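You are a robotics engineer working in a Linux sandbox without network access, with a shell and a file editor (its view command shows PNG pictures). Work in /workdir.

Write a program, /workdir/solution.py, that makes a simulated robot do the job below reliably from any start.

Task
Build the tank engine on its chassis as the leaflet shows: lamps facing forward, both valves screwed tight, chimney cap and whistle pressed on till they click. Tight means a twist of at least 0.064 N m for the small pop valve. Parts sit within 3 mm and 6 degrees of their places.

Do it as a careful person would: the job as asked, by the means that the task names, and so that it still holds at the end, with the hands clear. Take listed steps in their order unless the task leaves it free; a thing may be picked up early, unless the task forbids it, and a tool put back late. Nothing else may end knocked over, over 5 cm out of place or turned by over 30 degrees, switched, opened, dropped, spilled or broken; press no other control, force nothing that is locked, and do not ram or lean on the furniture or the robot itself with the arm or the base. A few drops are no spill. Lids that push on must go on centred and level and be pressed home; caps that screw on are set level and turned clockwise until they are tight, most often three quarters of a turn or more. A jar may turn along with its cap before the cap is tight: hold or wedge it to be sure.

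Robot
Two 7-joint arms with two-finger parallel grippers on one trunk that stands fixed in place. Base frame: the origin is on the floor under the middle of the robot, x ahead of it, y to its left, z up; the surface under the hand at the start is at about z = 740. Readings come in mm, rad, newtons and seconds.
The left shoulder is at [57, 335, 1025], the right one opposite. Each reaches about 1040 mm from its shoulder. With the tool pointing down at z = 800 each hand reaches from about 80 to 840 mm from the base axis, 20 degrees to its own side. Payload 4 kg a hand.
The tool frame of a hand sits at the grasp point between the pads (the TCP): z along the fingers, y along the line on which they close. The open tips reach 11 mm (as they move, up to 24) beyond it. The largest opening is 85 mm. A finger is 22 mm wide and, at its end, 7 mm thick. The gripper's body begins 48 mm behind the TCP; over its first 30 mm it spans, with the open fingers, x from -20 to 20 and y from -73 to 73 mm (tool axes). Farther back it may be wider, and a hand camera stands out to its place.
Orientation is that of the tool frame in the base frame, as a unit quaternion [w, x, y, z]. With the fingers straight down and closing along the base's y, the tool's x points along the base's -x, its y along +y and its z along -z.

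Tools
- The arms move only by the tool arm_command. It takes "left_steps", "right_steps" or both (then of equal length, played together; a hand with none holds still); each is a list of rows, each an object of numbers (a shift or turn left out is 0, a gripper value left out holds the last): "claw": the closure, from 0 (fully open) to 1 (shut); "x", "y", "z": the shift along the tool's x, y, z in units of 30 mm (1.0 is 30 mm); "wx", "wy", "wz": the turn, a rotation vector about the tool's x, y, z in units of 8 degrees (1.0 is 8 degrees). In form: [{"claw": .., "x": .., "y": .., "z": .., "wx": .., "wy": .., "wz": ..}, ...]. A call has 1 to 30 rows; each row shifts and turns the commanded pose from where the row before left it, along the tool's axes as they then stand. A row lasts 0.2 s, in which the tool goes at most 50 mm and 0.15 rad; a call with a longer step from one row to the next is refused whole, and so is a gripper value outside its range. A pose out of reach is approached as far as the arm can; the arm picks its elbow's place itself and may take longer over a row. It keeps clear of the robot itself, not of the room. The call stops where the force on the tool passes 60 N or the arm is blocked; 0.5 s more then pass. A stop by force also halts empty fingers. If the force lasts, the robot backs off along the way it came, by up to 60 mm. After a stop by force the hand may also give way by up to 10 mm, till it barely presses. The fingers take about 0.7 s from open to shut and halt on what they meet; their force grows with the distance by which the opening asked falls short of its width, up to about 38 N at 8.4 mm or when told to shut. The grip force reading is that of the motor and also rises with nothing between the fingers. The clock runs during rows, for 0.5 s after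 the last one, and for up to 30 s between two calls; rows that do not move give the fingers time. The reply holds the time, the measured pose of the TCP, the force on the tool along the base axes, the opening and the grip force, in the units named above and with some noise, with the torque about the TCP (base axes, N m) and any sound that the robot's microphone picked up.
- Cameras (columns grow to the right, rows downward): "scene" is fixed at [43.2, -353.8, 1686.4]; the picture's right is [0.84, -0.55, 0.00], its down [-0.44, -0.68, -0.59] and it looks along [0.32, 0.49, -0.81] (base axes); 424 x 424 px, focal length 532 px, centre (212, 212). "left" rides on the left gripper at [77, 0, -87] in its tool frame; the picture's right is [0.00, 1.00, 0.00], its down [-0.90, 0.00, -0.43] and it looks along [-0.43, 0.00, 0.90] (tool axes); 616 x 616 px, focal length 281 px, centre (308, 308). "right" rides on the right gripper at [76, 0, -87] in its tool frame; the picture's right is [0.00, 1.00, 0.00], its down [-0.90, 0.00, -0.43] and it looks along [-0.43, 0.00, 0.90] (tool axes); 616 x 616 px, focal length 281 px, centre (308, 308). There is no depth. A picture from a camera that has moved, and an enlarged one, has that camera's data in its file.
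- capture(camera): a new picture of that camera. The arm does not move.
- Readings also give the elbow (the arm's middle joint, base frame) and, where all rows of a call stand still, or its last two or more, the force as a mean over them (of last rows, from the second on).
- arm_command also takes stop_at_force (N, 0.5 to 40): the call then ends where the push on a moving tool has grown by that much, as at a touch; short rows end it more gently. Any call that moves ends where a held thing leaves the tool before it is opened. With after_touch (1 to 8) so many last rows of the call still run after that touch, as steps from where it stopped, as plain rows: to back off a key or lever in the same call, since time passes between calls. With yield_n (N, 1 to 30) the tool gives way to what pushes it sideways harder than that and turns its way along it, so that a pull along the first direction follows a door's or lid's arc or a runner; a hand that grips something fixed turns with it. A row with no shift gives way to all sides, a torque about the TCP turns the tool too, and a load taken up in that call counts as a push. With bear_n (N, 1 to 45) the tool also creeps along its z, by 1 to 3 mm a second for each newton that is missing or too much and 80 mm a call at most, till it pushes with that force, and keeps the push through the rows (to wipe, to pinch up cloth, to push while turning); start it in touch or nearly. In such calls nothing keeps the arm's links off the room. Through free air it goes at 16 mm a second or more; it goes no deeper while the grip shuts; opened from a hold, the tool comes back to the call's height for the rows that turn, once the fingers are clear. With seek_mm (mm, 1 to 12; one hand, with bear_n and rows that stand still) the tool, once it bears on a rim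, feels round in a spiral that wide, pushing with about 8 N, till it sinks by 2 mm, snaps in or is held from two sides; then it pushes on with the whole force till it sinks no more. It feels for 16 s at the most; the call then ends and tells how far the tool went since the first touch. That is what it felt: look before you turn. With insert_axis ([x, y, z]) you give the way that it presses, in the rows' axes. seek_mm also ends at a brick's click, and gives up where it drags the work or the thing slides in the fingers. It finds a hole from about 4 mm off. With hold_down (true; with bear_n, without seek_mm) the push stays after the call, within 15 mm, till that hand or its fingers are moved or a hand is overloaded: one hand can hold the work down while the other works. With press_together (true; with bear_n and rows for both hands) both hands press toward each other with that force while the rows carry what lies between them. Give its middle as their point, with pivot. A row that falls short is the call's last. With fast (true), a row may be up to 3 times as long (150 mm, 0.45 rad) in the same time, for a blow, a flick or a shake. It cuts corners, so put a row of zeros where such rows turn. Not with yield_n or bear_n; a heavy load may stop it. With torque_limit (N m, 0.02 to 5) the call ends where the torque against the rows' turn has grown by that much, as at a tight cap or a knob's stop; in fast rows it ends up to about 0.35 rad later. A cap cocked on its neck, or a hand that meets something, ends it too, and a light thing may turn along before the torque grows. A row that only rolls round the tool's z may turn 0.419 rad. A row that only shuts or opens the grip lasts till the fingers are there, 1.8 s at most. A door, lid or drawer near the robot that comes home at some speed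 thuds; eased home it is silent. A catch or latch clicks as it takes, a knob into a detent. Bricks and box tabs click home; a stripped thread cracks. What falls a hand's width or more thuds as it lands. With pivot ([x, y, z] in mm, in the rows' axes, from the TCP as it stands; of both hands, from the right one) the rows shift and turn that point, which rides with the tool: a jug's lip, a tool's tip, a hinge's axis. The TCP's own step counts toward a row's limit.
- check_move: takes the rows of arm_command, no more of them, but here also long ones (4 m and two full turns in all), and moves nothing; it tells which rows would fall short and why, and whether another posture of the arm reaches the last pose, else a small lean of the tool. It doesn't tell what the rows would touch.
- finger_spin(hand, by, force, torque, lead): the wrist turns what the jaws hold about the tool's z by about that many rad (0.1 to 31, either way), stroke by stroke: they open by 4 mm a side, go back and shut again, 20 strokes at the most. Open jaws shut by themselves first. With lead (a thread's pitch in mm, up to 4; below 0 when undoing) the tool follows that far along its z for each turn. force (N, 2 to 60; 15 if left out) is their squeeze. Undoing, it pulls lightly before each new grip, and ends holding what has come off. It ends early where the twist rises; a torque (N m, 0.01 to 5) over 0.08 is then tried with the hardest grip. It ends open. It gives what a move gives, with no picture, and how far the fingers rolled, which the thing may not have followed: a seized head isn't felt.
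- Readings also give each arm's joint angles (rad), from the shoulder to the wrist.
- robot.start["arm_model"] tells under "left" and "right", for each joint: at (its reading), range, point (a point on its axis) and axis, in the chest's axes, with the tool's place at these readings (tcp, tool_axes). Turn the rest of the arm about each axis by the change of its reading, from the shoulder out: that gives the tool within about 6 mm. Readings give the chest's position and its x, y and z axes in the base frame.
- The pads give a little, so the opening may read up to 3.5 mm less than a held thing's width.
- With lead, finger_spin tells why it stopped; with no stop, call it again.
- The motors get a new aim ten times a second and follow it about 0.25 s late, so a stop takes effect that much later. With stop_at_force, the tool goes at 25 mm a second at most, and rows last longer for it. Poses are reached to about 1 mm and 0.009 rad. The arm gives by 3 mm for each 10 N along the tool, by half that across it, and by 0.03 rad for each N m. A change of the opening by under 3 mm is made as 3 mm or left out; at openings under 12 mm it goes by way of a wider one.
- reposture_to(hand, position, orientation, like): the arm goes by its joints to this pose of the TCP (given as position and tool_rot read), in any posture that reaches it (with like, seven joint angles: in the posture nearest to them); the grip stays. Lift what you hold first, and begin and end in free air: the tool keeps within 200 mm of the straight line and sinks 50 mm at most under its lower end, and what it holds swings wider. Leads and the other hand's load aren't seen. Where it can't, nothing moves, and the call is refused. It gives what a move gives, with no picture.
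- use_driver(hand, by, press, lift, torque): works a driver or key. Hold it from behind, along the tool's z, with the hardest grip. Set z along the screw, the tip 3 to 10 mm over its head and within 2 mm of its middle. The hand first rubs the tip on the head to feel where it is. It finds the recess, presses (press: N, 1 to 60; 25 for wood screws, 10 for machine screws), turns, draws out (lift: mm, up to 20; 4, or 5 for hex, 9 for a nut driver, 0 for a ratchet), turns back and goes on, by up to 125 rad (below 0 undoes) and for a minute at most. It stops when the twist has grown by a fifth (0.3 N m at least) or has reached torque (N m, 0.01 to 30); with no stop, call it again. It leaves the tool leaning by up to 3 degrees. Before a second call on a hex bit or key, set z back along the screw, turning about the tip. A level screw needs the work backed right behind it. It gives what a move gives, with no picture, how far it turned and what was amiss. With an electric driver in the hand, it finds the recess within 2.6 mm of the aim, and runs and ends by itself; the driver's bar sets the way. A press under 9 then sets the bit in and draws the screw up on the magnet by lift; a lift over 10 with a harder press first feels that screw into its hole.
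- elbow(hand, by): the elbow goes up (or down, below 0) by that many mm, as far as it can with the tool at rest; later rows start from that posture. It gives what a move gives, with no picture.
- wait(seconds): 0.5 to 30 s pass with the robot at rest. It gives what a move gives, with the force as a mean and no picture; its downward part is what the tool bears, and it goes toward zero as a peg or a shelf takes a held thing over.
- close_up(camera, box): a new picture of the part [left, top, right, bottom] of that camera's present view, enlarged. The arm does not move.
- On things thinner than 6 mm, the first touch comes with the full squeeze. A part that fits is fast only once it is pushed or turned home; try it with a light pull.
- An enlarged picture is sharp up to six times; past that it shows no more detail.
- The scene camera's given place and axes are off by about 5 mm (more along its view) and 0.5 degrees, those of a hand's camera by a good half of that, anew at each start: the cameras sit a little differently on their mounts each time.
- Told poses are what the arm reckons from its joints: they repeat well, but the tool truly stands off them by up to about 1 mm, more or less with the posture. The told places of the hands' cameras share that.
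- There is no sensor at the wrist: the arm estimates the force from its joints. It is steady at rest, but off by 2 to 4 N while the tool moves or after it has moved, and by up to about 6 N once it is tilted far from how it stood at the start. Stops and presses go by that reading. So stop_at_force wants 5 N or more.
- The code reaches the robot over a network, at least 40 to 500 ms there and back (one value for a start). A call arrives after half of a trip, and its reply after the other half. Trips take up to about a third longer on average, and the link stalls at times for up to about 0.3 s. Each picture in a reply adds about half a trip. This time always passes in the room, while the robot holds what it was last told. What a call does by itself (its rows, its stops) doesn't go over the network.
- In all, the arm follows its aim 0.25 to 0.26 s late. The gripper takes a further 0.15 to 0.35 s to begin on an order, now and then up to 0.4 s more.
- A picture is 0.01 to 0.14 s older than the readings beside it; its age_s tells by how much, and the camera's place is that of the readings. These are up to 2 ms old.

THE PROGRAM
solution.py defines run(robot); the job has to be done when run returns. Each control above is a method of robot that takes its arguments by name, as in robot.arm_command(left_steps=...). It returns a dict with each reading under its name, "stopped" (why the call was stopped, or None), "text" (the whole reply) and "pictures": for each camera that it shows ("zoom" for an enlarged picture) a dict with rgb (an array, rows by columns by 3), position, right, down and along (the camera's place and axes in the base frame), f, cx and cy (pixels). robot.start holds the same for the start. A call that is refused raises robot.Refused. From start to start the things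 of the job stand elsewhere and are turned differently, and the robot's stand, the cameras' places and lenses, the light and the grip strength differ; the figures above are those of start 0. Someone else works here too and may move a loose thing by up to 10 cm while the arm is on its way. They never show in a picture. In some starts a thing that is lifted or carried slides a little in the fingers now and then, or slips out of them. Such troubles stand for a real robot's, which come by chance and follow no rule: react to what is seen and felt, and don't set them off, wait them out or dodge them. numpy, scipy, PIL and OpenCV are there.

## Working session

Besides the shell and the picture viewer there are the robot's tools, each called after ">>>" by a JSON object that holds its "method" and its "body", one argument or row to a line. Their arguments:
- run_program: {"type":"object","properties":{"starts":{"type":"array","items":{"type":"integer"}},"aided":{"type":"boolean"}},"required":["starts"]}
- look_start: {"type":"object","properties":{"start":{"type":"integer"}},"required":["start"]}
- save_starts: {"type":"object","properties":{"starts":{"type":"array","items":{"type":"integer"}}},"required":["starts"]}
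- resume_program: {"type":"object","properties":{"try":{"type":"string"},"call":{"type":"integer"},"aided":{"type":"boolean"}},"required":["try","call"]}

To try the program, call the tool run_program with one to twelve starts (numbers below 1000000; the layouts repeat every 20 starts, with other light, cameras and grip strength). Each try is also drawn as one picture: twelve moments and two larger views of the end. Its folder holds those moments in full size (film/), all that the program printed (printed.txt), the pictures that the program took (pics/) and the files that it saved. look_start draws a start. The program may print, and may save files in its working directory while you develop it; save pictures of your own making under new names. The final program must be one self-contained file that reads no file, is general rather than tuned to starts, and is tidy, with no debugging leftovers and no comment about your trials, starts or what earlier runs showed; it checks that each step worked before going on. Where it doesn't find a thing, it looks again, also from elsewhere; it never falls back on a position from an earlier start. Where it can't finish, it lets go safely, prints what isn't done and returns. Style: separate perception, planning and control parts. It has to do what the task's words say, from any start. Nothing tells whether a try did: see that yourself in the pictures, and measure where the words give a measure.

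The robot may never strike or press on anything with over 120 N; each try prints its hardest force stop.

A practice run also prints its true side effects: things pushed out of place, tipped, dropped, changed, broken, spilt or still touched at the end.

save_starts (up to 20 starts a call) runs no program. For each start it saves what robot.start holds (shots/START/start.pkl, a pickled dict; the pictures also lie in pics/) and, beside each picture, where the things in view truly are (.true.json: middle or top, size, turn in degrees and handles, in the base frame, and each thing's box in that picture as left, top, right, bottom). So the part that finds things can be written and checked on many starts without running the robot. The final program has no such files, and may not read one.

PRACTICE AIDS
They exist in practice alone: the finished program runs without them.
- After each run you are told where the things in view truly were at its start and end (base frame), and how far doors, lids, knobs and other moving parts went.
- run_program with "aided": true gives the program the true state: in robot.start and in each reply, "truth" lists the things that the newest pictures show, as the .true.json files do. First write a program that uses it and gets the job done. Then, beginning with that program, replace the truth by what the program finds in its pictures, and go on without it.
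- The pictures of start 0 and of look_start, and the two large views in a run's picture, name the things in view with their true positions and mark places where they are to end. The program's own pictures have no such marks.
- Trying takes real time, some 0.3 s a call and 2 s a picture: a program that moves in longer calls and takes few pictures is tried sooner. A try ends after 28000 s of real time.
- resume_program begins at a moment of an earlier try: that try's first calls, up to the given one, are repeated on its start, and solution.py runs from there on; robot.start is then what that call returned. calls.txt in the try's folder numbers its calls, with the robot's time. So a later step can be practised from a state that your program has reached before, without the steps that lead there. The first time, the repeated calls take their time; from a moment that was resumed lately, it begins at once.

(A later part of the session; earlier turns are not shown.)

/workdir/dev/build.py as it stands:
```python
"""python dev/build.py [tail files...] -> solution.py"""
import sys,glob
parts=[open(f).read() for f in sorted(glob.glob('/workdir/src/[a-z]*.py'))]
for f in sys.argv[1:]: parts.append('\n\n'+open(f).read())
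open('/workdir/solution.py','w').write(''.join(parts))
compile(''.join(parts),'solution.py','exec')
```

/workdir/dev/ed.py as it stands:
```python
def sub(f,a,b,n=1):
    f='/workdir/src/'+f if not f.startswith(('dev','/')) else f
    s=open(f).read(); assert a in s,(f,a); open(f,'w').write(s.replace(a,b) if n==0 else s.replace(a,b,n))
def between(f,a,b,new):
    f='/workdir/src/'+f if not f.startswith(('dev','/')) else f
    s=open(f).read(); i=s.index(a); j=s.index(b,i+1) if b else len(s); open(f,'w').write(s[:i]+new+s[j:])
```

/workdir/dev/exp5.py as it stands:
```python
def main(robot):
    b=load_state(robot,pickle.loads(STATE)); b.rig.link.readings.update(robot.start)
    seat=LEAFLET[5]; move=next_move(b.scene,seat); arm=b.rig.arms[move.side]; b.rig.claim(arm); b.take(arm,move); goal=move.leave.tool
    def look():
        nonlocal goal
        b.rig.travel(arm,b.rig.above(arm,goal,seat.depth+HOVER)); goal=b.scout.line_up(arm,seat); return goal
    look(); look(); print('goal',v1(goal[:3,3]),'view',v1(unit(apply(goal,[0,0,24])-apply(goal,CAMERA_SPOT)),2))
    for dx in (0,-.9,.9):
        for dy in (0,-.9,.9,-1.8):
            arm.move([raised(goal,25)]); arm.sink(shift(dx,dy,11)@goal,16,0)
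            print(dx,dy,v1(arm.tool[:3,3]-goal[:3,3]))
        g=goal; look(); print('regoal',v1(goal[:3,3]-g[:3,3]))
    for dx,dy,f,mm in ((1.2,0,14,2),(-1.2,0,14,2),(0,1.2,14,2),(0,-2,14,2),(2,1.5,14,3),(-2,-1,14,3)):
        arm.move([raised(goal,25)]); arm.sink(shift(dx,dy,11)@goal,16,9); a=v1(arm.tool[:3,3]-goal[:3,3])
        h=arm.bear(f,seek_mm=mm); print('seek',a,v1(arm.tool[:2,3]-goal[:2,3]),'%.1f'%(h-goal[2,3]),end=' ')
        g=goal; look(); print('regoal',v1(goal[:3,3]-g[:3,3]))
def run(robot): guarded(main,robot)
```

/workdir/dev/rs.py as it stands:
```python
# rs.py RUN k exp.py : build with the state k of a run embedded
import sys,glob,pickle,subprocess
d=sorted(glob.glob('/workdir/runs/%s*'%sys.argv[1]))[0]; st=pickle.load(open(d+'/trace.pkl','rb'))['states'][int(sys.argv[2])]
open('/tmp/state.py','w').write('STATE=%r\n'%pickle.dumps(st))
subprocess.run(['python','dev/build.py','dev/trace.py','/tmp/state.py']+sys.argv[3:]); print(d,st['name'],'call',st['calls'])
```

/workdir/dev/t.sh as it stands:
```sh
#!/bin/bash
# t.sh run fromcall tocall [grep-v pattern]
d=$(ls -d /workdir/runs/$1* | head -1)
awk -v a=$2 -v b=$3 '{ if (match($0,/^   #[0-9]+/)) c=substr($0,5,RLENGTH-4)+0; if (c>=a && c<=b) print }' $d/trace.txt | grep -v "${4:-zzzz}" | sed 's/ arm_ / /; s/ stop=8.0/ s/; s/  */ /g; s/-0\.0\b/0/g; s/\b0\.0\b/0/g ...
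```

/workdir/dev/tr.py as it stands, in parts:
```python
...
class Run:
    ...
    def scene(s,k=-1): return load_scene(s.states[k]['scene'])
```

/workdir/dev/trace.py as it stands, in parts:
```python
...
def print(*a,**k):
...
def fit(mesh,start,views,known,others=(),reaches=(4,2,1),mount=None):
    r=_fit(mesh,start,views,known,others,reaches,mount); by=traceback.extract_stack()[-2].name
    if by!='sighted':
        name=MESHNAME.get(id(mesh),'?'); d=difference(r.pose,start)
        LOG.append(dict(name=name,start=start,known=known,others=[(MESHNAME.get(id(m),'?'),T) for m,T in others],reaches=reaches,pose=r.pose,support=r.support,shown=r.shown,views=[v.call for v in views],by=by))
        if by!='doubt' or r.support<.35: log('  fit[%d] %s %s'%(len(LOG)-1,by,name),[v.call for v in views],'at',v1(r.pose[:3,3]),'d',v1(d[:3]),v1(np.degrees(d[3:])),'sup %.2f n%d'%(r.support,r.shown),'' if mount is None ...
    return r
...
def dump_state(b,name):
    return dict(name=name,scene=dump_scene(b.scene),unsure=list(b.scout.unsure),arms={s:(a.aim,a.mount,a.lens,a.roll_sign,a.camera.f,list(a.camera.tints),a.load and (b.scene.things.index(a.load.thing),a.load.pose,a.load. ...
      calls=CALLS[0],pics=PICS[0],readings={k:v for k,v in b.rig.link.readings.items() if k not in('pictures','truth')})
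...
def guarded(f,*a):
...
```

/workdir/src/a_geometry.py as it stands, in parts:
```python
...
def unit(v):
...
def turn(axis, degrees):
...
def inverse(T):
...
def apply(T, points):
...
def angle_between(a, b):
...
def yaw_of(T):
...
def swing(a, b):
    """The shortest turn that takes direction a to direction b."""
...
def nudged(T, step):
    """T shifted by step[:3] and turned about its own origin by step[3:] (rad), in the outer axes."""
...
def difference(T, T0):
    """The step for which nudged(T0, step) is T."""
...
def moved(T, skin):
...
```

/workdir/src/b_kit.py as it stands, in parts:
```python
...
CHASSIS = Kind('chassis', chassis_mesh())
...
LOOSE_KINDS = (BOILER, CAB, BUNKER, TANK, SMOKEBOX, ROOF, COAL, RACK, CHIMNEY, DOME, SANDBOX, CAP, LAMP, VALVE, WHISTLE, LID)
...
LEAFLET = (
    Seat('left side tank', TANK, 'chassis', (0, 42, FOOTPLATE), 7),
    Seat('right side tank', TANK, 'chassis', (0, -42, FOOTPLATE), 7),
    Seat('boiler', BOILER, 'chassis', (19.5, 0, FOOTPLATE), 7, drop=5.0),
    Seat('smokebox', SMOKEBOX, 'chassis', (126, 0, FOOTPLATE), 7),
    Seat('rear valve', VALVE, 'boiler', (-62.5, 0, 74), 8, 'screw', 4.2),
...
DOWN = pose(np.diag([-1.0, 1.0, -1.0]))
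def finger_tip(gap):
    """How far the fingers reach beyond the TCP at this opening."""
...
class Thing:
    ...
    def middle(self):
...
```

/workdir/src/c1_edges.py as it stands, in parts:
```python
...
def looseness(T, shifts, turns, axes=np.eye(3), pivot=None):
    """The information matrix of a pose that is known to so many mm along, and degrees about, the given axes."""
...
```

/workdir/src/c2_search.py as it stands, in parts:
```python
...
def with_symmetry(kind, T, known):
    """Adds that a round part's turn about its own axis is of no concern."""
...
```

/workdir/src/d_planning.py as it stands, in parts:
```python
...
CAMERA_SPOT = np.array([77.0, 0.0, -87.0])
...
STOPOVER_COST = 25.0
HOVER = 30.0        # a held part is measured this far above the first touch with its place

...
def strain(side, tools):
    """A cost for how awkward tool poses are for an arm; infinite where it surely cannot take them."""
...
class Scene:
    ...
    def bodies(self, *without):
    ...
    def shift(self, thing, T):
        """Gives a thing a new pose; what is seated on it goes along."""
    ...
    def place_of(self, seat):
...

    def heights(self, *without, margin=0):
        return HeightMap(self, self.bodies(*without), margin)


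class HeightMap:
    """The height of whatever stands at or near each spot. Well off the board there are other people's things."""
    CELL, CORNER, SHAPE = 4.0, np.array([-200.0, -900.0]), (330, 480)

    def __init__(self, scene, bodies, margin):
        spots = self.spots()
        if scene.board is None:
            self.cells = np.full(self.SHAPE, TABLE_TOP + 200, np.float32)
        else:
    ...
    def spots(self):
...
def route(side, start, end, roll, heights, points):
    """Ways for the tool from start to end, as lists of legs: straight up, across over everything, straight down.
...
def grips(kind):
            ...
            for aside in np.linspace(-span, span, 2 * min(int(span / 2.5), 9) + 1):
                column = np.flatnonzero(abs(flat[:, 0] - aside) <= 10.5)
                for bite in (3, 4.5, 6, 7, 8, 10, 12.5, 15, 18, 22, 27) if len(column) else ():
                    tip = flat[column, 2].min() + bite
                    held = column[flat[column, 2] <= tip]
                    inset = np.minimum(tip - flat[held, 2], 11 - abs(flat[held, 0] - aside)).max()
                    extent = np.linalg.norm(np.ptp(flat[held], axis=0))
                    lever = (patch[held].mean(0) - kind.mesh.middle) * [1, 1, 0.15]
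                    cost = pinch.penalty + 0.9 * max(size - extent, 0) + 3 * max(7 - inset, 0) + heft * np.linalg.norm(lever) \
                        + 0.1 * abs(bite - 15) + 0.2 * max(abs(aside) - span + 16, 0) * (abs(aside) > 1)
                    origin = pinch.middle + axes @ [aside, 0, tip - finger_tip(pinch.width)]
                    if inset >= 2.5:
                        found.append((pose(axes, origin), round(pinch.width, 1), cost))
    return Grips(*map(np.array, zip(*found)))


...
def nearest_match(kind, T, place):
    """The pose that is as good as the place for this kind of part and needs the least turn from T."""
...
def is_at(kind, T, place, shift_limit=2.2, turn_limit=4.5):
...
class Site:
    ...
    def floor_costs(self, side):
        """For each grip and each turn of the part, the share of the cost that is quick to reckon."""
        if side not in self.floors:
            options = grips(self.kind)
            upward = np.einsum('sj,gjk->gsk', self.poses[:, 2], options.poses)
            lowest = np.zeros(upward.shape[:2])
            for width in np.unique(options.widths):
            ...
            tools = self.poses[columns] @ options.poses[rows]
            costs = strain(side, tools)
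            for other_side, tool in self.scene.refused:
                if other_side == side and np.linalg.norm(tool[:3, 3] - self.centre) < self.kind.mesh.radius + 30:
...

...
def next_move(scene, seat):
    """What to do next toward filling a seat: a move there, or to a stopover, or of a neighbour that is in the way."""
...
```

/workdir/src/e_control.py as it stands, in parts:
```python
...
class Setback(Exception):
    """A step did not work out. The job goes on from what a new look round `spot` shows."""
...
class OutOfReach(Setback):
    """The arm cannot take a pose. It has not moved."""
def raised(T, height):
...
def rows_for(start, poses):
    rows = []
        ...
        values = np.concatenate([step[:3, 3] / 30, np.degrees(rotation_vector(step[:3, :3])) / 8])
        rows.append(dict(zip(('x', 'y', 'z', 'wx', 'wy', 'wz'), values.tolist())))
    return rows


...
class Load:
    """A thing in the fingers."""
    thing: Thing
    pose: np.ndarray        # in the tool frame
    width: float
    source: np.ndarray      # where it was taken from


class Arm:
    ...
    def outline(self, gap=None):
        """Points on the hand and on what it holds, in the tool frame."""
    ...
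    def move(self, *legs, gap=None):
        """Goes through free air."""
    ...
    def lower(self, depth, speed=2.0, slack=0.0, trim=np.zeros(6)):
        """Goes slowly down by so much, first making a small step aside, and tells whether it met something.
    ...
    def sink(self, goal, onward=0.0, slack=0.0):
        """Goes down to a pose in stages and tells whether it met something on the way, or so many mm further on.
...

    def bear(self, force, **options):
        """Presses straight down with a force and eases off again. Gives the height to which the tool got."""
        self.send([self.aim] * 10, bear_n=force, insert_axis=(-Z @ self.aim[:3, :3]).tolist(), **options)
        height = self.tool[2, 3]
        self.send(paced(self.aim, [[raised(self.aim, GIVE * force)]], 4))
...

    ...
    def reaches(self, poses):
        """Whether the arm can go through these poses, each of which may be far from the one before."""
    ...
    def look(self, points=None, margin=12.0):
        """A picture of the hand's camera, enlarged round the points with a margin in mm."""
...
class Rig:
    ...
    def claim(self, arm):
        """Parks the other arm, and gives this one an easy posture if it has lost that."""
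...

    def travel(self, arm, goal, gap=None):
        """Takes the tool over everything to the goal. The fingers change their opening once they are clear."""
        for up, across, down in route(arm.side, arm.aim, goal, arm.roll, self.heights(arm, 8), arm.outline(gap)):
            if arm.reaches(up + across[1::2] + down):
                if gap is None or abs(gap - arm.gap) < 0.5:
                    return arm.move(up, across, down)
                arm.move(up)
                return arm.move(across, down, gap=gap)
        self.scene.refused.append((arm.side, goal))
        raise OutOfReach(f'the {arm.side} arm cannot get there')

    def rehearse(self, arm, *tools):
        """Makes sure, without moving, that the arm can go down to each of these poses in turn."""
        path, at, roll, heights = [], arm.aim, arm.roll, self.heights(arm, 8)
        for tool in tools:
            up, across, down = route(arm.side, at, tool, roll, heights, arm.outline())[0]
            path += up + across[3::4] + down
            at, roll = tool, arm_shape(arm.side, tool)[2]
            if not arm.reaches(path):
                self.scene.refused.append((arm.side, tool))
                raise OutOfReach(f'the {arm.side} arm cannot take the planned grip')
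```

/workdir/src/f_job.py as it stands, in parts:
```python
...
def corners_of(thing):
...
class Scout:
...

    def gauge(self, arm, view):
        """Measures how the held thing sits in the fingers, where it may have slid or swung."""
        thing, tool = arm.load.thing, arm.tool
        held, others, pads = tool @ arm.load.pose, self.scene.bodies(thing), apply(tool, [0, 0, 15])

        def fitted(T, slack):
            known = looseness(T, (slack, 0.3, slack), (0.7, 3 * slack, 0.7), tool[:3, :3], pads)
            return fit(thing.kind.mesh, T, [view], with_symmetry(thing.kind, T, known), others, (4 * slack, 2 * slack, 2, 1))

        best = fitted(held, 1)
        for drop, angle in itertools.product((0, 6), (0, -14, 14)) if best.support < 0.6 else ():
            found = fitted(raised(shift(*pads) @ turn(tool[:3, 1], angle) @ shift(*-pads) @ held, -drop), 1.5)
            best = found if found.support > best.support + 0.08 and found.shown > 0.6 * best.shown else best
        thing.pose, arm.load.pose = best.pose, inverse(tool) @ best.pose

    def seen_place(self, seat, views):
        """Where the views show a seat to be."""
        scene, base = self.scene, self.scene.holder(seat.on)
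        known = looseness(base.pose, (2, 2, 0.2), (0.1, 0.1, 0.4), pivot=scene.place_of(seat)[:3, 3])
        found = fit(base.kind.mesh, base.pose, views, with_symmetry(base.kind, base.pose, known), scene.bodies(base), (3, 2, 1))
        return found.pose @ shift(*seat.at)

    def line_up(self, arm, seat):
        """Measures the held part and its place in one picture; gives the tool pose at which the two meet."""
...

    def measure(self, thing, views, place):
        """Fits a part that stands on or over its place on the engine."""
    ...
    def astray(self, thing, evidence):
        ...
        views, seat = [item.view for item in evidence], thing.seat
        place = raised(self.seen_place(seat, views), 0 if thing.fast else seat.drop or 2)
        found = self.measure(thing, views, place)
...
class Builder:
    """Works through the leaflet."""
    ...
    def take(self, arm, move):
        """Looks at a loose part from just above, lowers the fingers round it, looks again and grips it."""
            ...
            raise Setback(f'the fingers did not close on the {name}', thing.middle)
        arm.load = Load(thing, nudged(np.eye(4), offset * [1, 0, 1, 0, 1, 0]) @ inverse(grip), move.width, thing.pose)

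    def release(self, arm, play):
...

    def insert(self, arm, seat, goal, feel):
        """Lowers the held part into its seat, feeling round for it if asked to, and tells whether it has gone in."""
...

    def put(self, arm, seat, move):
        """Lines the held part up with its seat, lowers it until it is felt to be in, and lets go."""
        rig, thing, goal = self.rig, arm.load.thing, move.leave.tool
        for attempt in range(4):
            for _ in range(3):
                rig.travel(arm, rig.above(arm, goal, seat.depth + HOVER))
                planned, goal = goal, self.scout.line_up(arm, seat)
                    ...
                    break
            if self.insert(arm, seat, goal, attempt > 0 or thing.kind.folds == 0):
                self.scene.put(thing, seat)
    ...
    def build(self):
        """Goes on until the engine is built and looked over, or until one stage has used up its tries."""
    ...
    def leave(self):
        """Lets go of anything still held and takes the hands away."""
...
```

```bash
cd /workdir && cat > /tmp/e.py <<'E'
exec(open('/workdir/dev/ed.py').read())
P='d_planning.py'
sub(P,"            costs = strain(side, tools)\n","            slant = np.degrees(np.arccos(tools[:, 2, :3] @ unit(CAMERA_SPOT - 20 * Z)))\n            costs = strain(side, tools) + 0.7 * np.maximum(slant - 58, 0)\n")
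s=open('dev/exp5.py').read()
s=s.replace('''    seat=LEAFLET[5]; move=next_move(b.scene,seat); arm=b.rig.arms[move.side]; b.rig.claim(arm); b.take(arm,move); goal=move.leave.tool
''','''    Builder.put=trial; b.build()
class Done(BaseException): pass
def trial(b,arm,seat,move):
    goal=move.leave.tool
''').replace("def run(robot): guarded(main,robot)","    raise RuntimeError\ndef run(robot): guarded(main,robot)").replace("for dy in (0,-.9,.9,-1.8)","for dy in (0,-.9,.9)")
open('dev/exp5.py','w').write(s)
E
python /tmp/e.py; cat > /tmp/a.py <<'E'
exec(open('/workdir/dev/tr.py').read())
def desc(mv):
    d=lambda T:'yaw %.0f lean %.0f slant %.0f'%(yaw_of(swing(T[:3,2],-Z)@T@DOWN),angle_between(T[:3,2],-Z),angle_between(T[:3,:3]@(CAMERA_SPOT-20*Z),Z)); g=inverse(mv.thing.pose)@mv.take.tool
    return '%s %s cost %.0f w %.1f take[%.0f %s] leave[%.0f %s] tip %s to %s'%(mv.thing,mv.side,mv.cost,mv.width,mv.take.cost,d(mv.take.tool),mv.leave.cost,d(mv.leave.tool),apply(g,[0,0,finger_tip(mv.width)]).round(1),mv.target.centre.round())
for run,k,s in (('014',6,4),('018',1,4),('018',4,5),('018',6,5)):
    sc=Run(run).scene(k); print(desc(next_move(sc,LEAFLET[s])))
E
python /tmp/a.py; sed -n '/^def desc/,/^for/p' /tmp/a.py | head -3 >> dev/tr.py
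```

```text
valve[490. -58. 756.] right cost 63 w 16.2 take[9 yaw -22 lean 0 slant 36] leave[38 yaw -152 lean 90 slant 54] tip [ 2.6 -1.5 19.6] to [385. 279. 916.]
valve[520. 233. 755.] left cost 61 w 16.2 take[4 yaw 169 lean 0 slant 36] leave[45 yaw 118 lean 90 slant 54] tip [ 4.5 -0.  19.6] to [385. 279. 916.]
valve[489.  25. 756.] left cost 62 w 33.0 take[30 yaw 168 lean 0 slant 36] leave[2 yaw 180 lean 0 slant 36] tip [ 7.5  6.  16.5] to [ 278. -122.  756.]
valve[ 278. -123.  756.] right cost 50 w 16.2 take[7 yaw -135 lean 15 slant 51] leave[24 yaw -152 lean 75 slant 39] tip [ 3.5 -0.  21.6] to [383. 239. 916.]
```

```bash
cd /workdir && python dev/rs.py 014 6 dev/exp5.py && python -c "import solution"
```

```text
/workdir/runs/014_start0 rear valve call 207
```

>>> {"method": "resume_program", "body": {
  "try": "014_start0",
  "call": 207
}}

```text
start 0: the program ran to its end; ended at 686 s after 148 calls; force stops 0; side effects: pop valve a is still touched; picture: runs/020_start0/film.png
truly, at the start (base frame, mm): engine chassis middle [382.0, 237.0, 789.0], turned -92.0 degrees; side tank middle [318.0, 500.0, 772.0], turned -90.0 degrees; filler lid middle [281.0, 507.0, 755.0], turned 27.0 degrees; small sandbox middle [451.0, -75.0, 759.0], turned -178.0 degrees; engine headlamp middle [283.0, -10.0, 758.0], turned -73.0 degrees; side tank middle [378.0, 500.0, 772.0], turned -90.0 degrees; filler lid middle [261.0, 438.0, 755.0], turned -39.0 degrees; small sandbox middle [427.0, -2.0, 759.0], turned 169.0 degrees; engine headlamp middle [277.0, 148.0, 758.0], turned -118.0 degrees; smokebox middle [269.0, 65.0, 792.0], turned 84.0 degrees; engine boiler middle [505.0, 206.0, 795.0], turned -90.0 degrees; chimney middle [320.0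, -12.0, 767.0], turned -54.0 degrees; brass dome cover middle [540.0, -31.0, 763.0], turned 34.0 degrees; coal bunker middle [520.0, 525.0, 774.0], turned 0.0 degrees; coal load middle [442.0, 512.0, 758.0], turned 0.0 degrees; engine cab middle [521.0, 378.0, 793.0], turned 0.0 degrees
truly, at the end (base frame, mm): engine chassis middle [382.0, 238.0, 789.0], turned -92.0 degrees; side tank middle [339.0, 240.0, 845.0], turned -92.0 degrees; filler lid middle [281.0, 508.0, 755.0], turned 27.0 degrees; small sandbox middle [451.0, -74.0, 759.0], turned -178.0 degrees; engine headlamp middle [283.0, -9.0, 758.0], turned -73.0 degrees; side tank middle [424.0, 237.0, 845.0], turned -92.0 degrees; filler lid middle [261.0, 439.0, 755.0], turned -39.0 degrees; small sandbox middle [427.0, -1.0, 759.0], turned 169.0 degrees; engine headlamp middle [277.0, 149.0, 758.0], turned -118.0 degrees; smokebox middle [378.0, 113.0, 865.0], turned -92.0 degrees; engine boiler middle [381.0, 236.0, 872.0], turned -89.0 degrees; chimney middle [320.0, -11.0, 767.0], turned -54.0 degrees; brass dome cover middle [540.0, -30.0, 763.0], turned 34.0 degrees; coal bunker middle [520.0, 526.0, 774.0], turned 0.0 degrees; coal load middle [442.0, 513.0, 758.0], turned 0.0 degrees; engine cab middle [521.0, 379.0, 793.0], turned 0.0 degrees
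#225 goal [365.3 269.4 913.8] view [0.73 0.38 -0.57]
#230 0 0 [0.5 -0.1 9.3]
#236 0 -0.9 [-1.0 -1.0 5.6]
#242 0 0.9 [0.4 0.7 8.9]
#245 regoal [-2.3 -0.8 0.3]
#251 -0.9 0 [-0.7 -0.8 4.9]
#257 -0.9 -0.9 [-0.3 -0.1 5.1]
#265 -0.9 0.9 [-0.8 -0.1 5.7]
#268 regoal [1.4 -1.3 2.3]
#274 0.9 0 [0.3 -0.2 16.1]
#280 0.9 -0.9 [0.5 -0.0 8.7]
#286 0.9 0.9 [1.8 1.2 8.6]
#289 regoal [1.3 0.4 1.3]
#297 seek [0.7 1.0 9.0] [-2.5 -0.6] 8.8
#300 regoal [0.0 0.8 0.1]
#308 seek [-0.7 -0.1 8.8] [0.8 -3.5] 6.5
#311 regoal [0.3 0.5 0.2]
#319 seek [0.2 1.8 9.9] [0.8 -4.3] 5.8
#322 regoal [-0.4 -1.1 -0.3]
#330 seek [0.3 -1.9 6.6] [0.0 -2.8] 6.4
#333 regoal [-0.5 0.6 0.2]
#341 seek [2.0 3.9 8.9] [-0.2 4.2] 5.9
#344 regoal [1.7 -2.2 -0.4]
#352 seek [-1.6 -0.3 8.2] [-1.5 -0.5] 7.1
#355 regoal [-1.2 3.9 -0.1]
#355 Traceback (most recent call last):
  File "solution.py", line 2210, in guarded
    try: f(*a)
         ~^^^^
  File "solution.py", line 2221, in main
    Builder.put=trial; b.build()
                       ~~~~~~~^^
  File "solution.py", line 2107, in build
    self.step()
    ~~~~~~~~~^^
  File "solution.py", line 2093, in step
    self.advance(self.undone()[0])
    ~~~~~~~~~~~~^^^^^^^^^^^^^^^^^^
  File "solution.py", line 2205, in advance
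    def advance(self,seat): mark(self,seat.name); return _advance(self,seat)
                                                         ~~~~~~~~^^^^^^^^^^^
  File "solution.py", line 2069, in advance
    return self.put(arm, seat, move)
           ~~~~~~~~^^^^^^^^^^^^^^^^^
  File "solution.py", line 2238, in trial
    raise RuntimeError
RuntimeError
```

```bash
cd /workdir && dev/t.sh 020 220 290 "check\|fit.*d \[.*\] \[-*[0-9][0-9]\.\|zzz" | grep -v "fitted" | cut -c1-125 | head -80; grep -c . runs/020_start0/trace.txt; grep "seen_place" runs/020_start0/trace.txt | cut -c1-130 | tail -n 7
```

```text
 #221 r n25 t395 [365.4 271.1 957.4] F [2 -4 -2] q[1.6 1.0 0.2 1.8 -1.1 -1.3 0.2] g 16.1 34.0 
 fit[9] seen_place boiler [2] at [381.7 217.3 821.5] d [-0.5 0.9 0] [0 0 0] sup 0.66 n101 
 #224 r n2 t398 [365.3 271.0 952.0] F [2 -2 -1] q g 16.1 34.0 
 fit[17] seen_place boiler [3] at [382.1 217.2 821.5] d [-0.1 0.8 0] [0 0 0] sup 0.65 n101 
** goal [365.3 269.4 913.8] view [0.73 0.38 -0.57]
 #226 r n2 t400 [365.6 271.7 938.7] F [1 -3 -2] q g 16.1 34.4 
 #227 r n3 s t402 [365.7 271.8 931.2] F [2 -1 -0] q g 16.1 33.7 
 #228 r n2 s t403 [364.6 271.6 924.6] F [1 -2 -1] q g 16.1 33.7 
 #229 r n8 s t405 [365.8 271.1 923.2] F [1 -2 -1] q g 16.1 34.0 row 6: TOUCH 
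 #230 r n8 stop=14.0 t407 [365.5 271.5 923.0] F [0 -2 0] q g 16.1 34.2 row 6: TOUCH 
** 0 0 [0.5 -0.1 9.3]
 #231 r n2 t409 [365.1 271.0 937.6] F [-0 -2 -3] q g 16.1 33.9 
 #232 r n1 t410 [364.9 271.2 937.6] F [-0 -2 -3] q g 16.1 34.0 
 #233 r n2 s t411 [365.0 271.2 930.6] F [1 -4 -1] q g 16.1 34.0 
 #234 r n2 s t412 [365.3 270.9 924.9] F [1 -2 0] q g 16.1 33.8 
 #235 r n9 s t415 [364.0 270.6 919.4] F [2 -1 1] q g 16.1 34.3 row 7: TOUCH 
 #236 r n6 stop=14.0 t417 [364.0 270.6 919.3] F [2 -1 0] q g 16.1 34.3 row 6: TOUCH 
** 0 -0.9 [-1.0 -1.0 5.6]
 #237 r n2 t418 [366.4 271.0 938.2] F [3 -1 -1] q g 16.1 34.3 
 #238 r n1 t419 [365.5 272.9 938.6] F [2 -2 -2] q g 16.1 33.8 
 #239 r n2 s t421 [365.1 272.6 930.7] F [2 -3 1] q g 16.1 33.5 
 #240 r n2 s t422 [365.3 272.4 924.2] F [2 -1 0] q g 16.1 34.6 
 #241 r n8 s t424 [364.7 272.6 923.0] F [1 -1 1] q g 16.1 34.1 row 6: TOUCH 
 #242 r n8 stop=14.0 t426 [365.4 272.3 922.6] F [0 -2 -1] q g 14.5 33.0 row 8: TOUCH 
** 0 0.9 [0.4 0.7 8.9]
 #244 r n4 t428 [364.8 272.1 951.0] F [0 -3 -4] q g 14.5 32.4 
 fit[25] seen_place boiler [4] at [381.8 217.8 821.5] d [-0.5 1.4 0] [0 0 0] sup 0.65 n95 
** regoal [-2.3 -0.8 0.3]
 #246 r n2 t431 [361.9 271.0 938.6] F [3 -2 0] q g 14.5 32.5 
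 #247 r n1 t432 [362.0 270.9 938.8] F [2 -2 0] q g 14.5 32.8 
 #248 r n3 s t434 [361.3 270.6 930.0] F [2 -3 -1] q g 14.5 31.5 
 #249 r n2 s t435 [361.5 271.1 925.6] F [0 -2 -0] q g 14.5 32.7 
 #250 r n9 s t437 [361.7 269.8 919.9] F [-1 -4 1] q g 14.5 32.1 row 8: TOUCH 
 #251 r n6 stop=14.0 t440 [362.0 270.0 918.8] F [-1 -4 0] q g 14.0 32.0 row 6: TOUCH 
** -0.9 0 [-0.7 -0.8 4.9]
 #252 r n3 t441 [362.8 271.6 937.9] F [-1 -2 -10] q g 14.5 32.3 
 #253 r n1 t442 [361.8 270.5 937.9] F [2 -1 -9] q g 14.5 32.0 
 #254 r n2 s t444 [362.2 270.6 931.7] F [1 -0 -3] q g 14.0 32.1 
 #255 r n2 s t445 [362.5 268.7 927.4] F [2 -4 3] q g 14.0 32.5 
 #256 r n10 s t447 [363.4 269.7 921.1] F [0 -5 -9] q g 14.0 31.7 row 6: TOUCH 
 #257 r n8 stop=14.0 t449 [362.4 270.7 919.0] F [-0 -9 6] q g 14.0 31.7 
** -0.9 -0.9 [-0.3 -0.1 5.1]
 #258 r n3 t451 [363.6 272.4 943.4] F [-1 -1 -8] q g 14.5 32.3 
 #259 r n1 t452 [361.5 271.9 943.8] F [1 -1 -8] q g 14.5 32.7 
 #260 r n2 s t453 [361.7 272.0 938.5] F [-1 -2 -6] q g 14.5 32.8 
 #261 r n2 s t455 [362.4 271.3 932.4] F [-0 -1 -3] q g 14.5 32.2 
 #262 r n2 s t456 [362.9 271.2 927.2] F [2 -2 1] q g 14.0 31.8 
 #263 r n9 s t458 [365.1 271.5 926.1] F [2 -2 -3] q g 14.0 31.8 row 6: TOUCH 
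 #264 r n11 stop=14.0 t461 [362.0 270.6 919.4] F [1 -6 -2] q g 14.0 32.1 row 10: TOUCH 
 #265 r n7 stop=14.0 t463 [361.9 270.7 919.6] F [-1 -4 -4] q g 14.0 31.7 row 6: TOUCH 
** -0.9 0.9 [-0.8 -0.1 5.7]
 #267 r n4 t465 [364.2 272.3 951.6] F [0 -2 -8] q g 14.5 32.6 
 fit[27] seen_place boiler [5] at [382.3 215.7 821.6] d [0.1 -0.7 0] [0 0 0] sup 0.10 n90 
** regoal [1.4 -1.3 2.3]
 #269 r n2 t467 [364.9 270.2 942.9] F [1 -2 -2] q g 14.5 32.1 
 #270 r n1 t468 [365.6 269.8 941.8] F [1 -2 -1] q g 14.5 32.3 
 #271 r n3 s t470 [365.9 270.6 933.0] F [1 -2 -1] q g 14.5 32.2 
 #272 r n2 s t471 [365.6 269.7 931.7] F [1 -2 5] q g 14.5 32.0 
 #273 r n10 s t473 [364.3 269.4 932.2] F [-0 -2 -1] q g 14.0 32.0 row 5: TOUCH 
 #274 r n13 stop=14.0 t475 [364.4 269.3 932.3] F [2 -1 1] q g 14.0 32.1 row 7: TOUCH 
** 0.9 0 [0.3 -0.2 16.1]
 #275 r n1 t476 [363.5 269.7 940.6] F [1 -1 -4] q g 14.0 32.1 
 #276 r n1 t477 [364.9 268.8 940.4] F [1 -2 -3] q g 14.0 32.0 
 #277 r n3 s t479 [365.1 268.7 932.8] F [2 -4 -0] q g 14.0 32.6 
 #278 r n2 s t481 [364.8 268.1 927.4] F [2 -3 -0] q g 14.0 31.8 
 #279 r n9 s t483 [364.5 269.4 925.0] F [2 -4 1] q g 14.0 31.7 row 6: TOUCH 
 #280 r n7 stop=14.0 t485 [364.6 269.5 924.9] F [0 -3 1] q g 14.0 31.3 row 7: TOUCH 
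** 0.9 -0.9 [0.5 0 8.7]
 #281 r n2 t486 [364.0 269.6 940.6] F [2 -2 -4] q g 14.0 32.6 
 #282 r n1 t488 [365.3 270.4 940.8] F [-1 -2 -4] q g 14.0 31.8 
 #283 r n2 s t490 [365.2 270.2 933.2] F [1 -2 -2] q g 14.0 31.8 
 #284 r n2 s t491 [365.2 270.0 927.2] F [1 -3 0] q g 14.0 31.4 
 #285 r n9 s t493 [365.1 269.8 925.0] F [1 -1 -0] q g 14.0 31.6 row 6: TOUCH 
 #286 r n7 stop=14.0 t495 [365.9 270.7 924.8] F [1 -2 1] q g 14.0 32.0 row 7: TOUCH 
** 0.9 0.9 [1.8 1.2 8.6]
 #288 r n4 t498 [363.1 269.8 953.5] F [1 -1 -3] q g 14.0 32.4 
 fit[29] seen_place boiler [6] at [383.5 215.9 821.6] d [1.3 -0.6 0] [0 0 0] sup 0.12 n114 
** regoal [1.3 0.4 1.3]
 #290 r n2 t500 [364.5 270.2 942.4] F [1 -1 -1] q g 14.0 31.9 
215
  fit[29] seen_place boiler [6] at [383.5 215.9 821.6] d [1.3 -0.6 0.0] [-0.0 -0.0 -0.0] sup 0.12 n114 
  fit[31] seen_place boiler [7] at [383.1 217.0 821.6] d [0.9 0.6 0.0] [-0.0 -0.0 0.0] sup 0.13 n127 
  fit[33] seen_place boiler [8] at [383.6 217.3 821.6] d [1.4 0.9 0.0] [0.0 -0.0 -0.0] sup 0.14 n126 
  fit[35] seen_place boiler [9] at [383.4 216.4 821.6] d [1.2 -0.1 0.0] [-0.0 0.0 0.1] sup 0.21 n126 
  fit[37] seen_place boiler [10] at [382.9 216.9 821.6] d [0.7 0.4 0.0] [-0.0 0.0 0.1] sup 0.15 n127 
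  fit[39] seen_place boiler [11] at [384.2 215.4 821.6] d [2.0 -1.0 0.0] [0.0 -0.0 -0.0] sup 0.15 n108 
  fit[41] seen_place boiler [12] at [383.0 219.1 821.6] d [0.8 2.7 0.0] [-0.0 -0.0 0.1] sup 0.23 n124 
```

View /workdir/runs/020_start0/film.png

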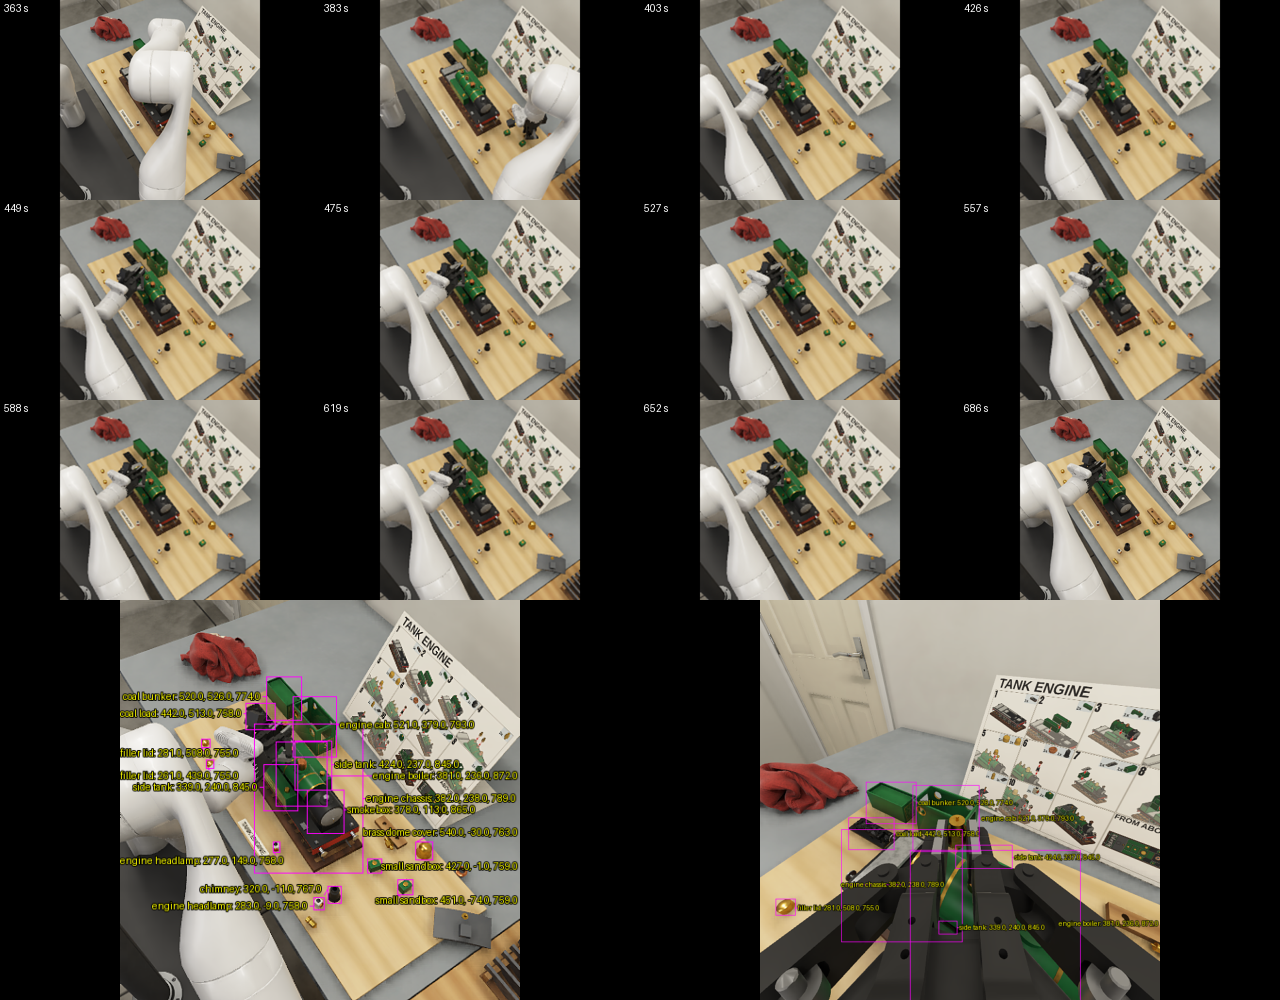

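```bash
cd /workdir && cat > /tmp/e.py <<'E'
exec(open('/workdir/dev/ed.py').read())
C='e_control.py'; J='f_job.py'; P='d_planning.py'
sub(P,"3 * max(7 - inset, 0) + heft","1.4 * max(7 - inset, 0) ** 2 + heft")
sub(C,'''    pose: np.ndarray        # in the tool frame
''','''    pose: np.ndarray        # in the tool frame, as last seen
    expected: np.ndarray    # in the tool frame, as it was gripped or as it has slid since
''')
sub(J,"        arm.load = Load(thing, nudged(np.eye(4), offset * [1, 0, 1, 0, 1, 0]) @ inverse(grip), move.width, thing.pose)\n",
'''        held = nudged(np.eye(4), offset * [1, 0, 1, 0, 1, 0]) @ inverse(grip)
        arm.load = Load(thing, held, held, move.width, thing.pose)
''')
between(J,"    def gauge(self","    def seen_place",'''    def gauge(self, arm, view):
        """Measures how the held thing sits in the fingers.

        One picture tells little about distance. So the thing keeps its expected height, unless it is seen to have slid or swung.
        """
        load, tool = arm.load, arm.tool
        kind, held, others, pads = load.thing.kind, tool @ load.expected, self.scene.bodies(load.thing), apply(tool, [0, 0, 15])

        def fitted(T, shifts, swings, reaches):
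            known = looseness(T, shifts, 1e3, pivot=pads) + looseness(T, (1e3, 0.4, 1e3), (0.7, swings, 0.7), tool[:3, :3], pads)
            return fit(kind.mesh, T, [view], with_symmetry(kind, T, known), others, reaches)

        best = still = fitted(held, (0.4, 0.4, 0.15), 2.5, (3, 2, 1))
        shifted = np.linalg.norm(apply(still.pose @ inverse(held), pads) - pads) > 1.6
        if shifted or still.support < 0.55:
            for drop, angle in itertools.product((0, 6), (0, -14, 14)):
                found = fitted(shift(*pads - Z * drop) @ turn(tool[:3, 1], angle) @ shift(*-pads) @ held, (1, 1, 3), 5, (6, 3, 2, 1))
                margin = 0.04 if best is not still else -0.03 if shifted else 0.1
                best = found if found.support > best.support + margin and found.shown > 0.6 * still.shown else best
        load.thing.pose, load.pose = best.pose, inverse(tool) @ best.pose
        load.expected = load.expected if best is still else load.pose

''')
between(J,"        return found.pose @ shift(*seat.at)","    def measure(",'''        return found.pose @ shift(*seat.at), found.shown > 80 and found.support < 0.22

    def line_up(self, arm, seat):
        """Measures the held part and its place in one picture; gives the tool pose at which the two meet."""
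        thing, place = arm.load.thing, self.scene.place_of(seat)
        thing.pose = arm.tool @ arm.load.pose
        view = arm.look(np.concatenate([corners_of(thing), apply(place, thing.kind.mesh.corners * [1, 1, 0])]), 20)
        self.gauge(arm, view)
        place, gone = self.seen_place(seat, [view])
        if gone:
            raise Setback(f'the {seat.on} is not as it should be', place[:3, 3])
        return nearest_match(thing.kind, thing.pose, place) @ inverse(arm.load.pose)

''')
sub(J,"raised(self.seen_place(seat, views), 0","raised(self.seen_place(seat, views)[0], 0")
between(J,"    def insert(self","    def put(self",'''    def insert(self, arm, seat, goal):
        """Lowers the held part into its seat and tells whether it has gone in.

        Where it meets the rim, it tries a little nearer and farther as the camera sees it, which is where the eye errs most.
        """
        allowed = seat.depth - 1.7 if seat.joint == 'screw' else min(max(3.5, seat.drop + 1.2), seat.depth - 2)
        slack = 5 + (seat.depth + 2 if seat.joint == 'screw' else allowed)
        away, gap = unit(goal[:3, :3] @ (20 * Z - CAMERA_SPOT) * [1, 1, 0]), arm.gap
        for step in (0, -1.2, 1.2):
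            arm.sink(shift(*step * away + Z * (seat.depth + 3)) @ goal, seat.depth + 8, slack)
            short = arm.tool[2, 3] - goal[2, 3]
            print('  PUT', seat.name, (arm.tool[:3, 3] - goal[:3, 3]).round(1))
            if short < allowed:
                return True
            if short > seat.depth + 4 or abs(arm.gap - gap) > 1:
                break
            away *= np.copysign(1, short - seat.depth + 0.5) if step == 0 else 1
            arm.move([raised(arm.aim, seat.depth + 13 - short)])
        return False

''')
sub(J,"for attempt in range(4):\n            for _ in range(3):","for _ in range(3):\n            for _ in range(3):")
sub(J,"self.insert(arm, seat, goal, attempt > 0 or thing.kind.folds == 0)","self.insert(arm, seat, goal)")
sub(C,'''    def bear(self, force, **options):''','''    def bear(self, force):''')
sub(C,".tolist(), **options)\n        height",".tolist())\n        height")
T='dev/trace.py'
sub(T,"a.load.pose,a.load.width","a.load.pose,a.load.expected,a.load.width")
sub(T,"if by!='doubt' or r.support<.35:","if by not in('doubt','seen_place') or r.support<.35 or traceback.extract_stack()[-3].name=='line_up':")
# travel: keep above where loose things may have been moved to, and come down from there with care
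sub(P,'''    def heights(self, *without, margin=0):
        return HeightMap(self, self.bodies(*without), margin)
''','''    def heights(self, *without, margin=0):
        return HeightMap(self, self.bodies(*without), margin)

    def wary_heights(self, *without):
        """The heights with room for each loose thing to have been moved."""
        heights = self.heights(*without, margin=8)
        loose = [thing for kind in LOOSE_KINDS for thing in self.loose(kind) if thing not in without]
        for thing in loose:
            near = np.linalg.norm(heights.spots() - thing.middle[:2], axis=-1) < thing.kind.mesh.radius + STRAY
            heights.cells[near] = np.maximum(heights.cells[near], apply(thing.pose, thing.kind.mesh.corners)[:, 2].max())
        return heights
''')
sub(P,"HOVER = 30.0 ","STRAY = 100.0       # how far someone else may move a loose thing\nHOVER = 30.0 ")
between(C,"    def travel(self","    def rehearse",'''    def travel(self, arm, goal, gap=None):
        """Takes the tool over everything to the goal, and slowly where it has to go down among the things.

        The fingers change their opening once they are clear.
        """
        heights = self.scene.wary_heights(arm.load and arm.load.thing)
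        if np.linalg.norm(difference(goal, arm.aim)[:2]) < 15 and is_at(CHASSIS, goal, arm.aim, 80, 12) and gap is None:
            top = max(goal[2, 3], arm.aim[2, 3])
            return arm.move([raised(arm.aim, top - arm.aim[2, 3])], [raised(goal, top - goal[2, 3])], [goal])
        for up, across, down in route(arm.side, arm.aim, goal, arm.roll, heights, arm.outline(gap)):
            if arm.reaches(up + across[1::2] + down):
                unsafe = max(across[-1][2, 3] - goal[2, 3] - 12, 0)
                down = [raised(goal, unsafe)]
                if gap is None or abs(gap - arm.gap) < 0.5:
                    arm.move(up, across, down)
                else:
                    arm.move(up)
                    arm.move(across, down, gap=gap)
                if unsafe and arm.lower(unsafe, 5):
                    raise Setback(f'the {arm.side} hand met something on its way down', goal[:3, 3])
                return None
        self.scene.refused.append((arm.side, goal))
        raise OutOfReach(f'the {arm.side} arm cannot get there')

''')
sub(C,"arm.aim, arm.roll, self.heights(arm, 8)\n","arm.aim, arm.roll, self.scene.wary_heights()\n")
E
python /tmp/e.py && python dev/build.py dev/trace.py && python -c "import solution" && grep -n "def travel" -A8 src/e_control.py | head -12
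```

```text
281:    def travel(self, arm, goal, gap=None):
282-        """Takes the tool over everything to the goal, and slowly where it has to go down among the things.
283-
284-        The fingers change their opening once they are clear.
285-        """
286-        heights = self.scene.wary_heights(arm.load and arm.load.thing)
287-        if np.linalg.norm(difference(goal, arm.aim)[:2]) < 15 and is_at(CHASSIS, goal, arm.aim, 80, 12) and gap is None:
288-            top = max(goal[2, 3], arm.aim[2, 3])
289-            return arm.move([raised(arm.aim, top - arm.aim[2, 3])], [raised(goal, top - goal[2, 3])], [goal])
```

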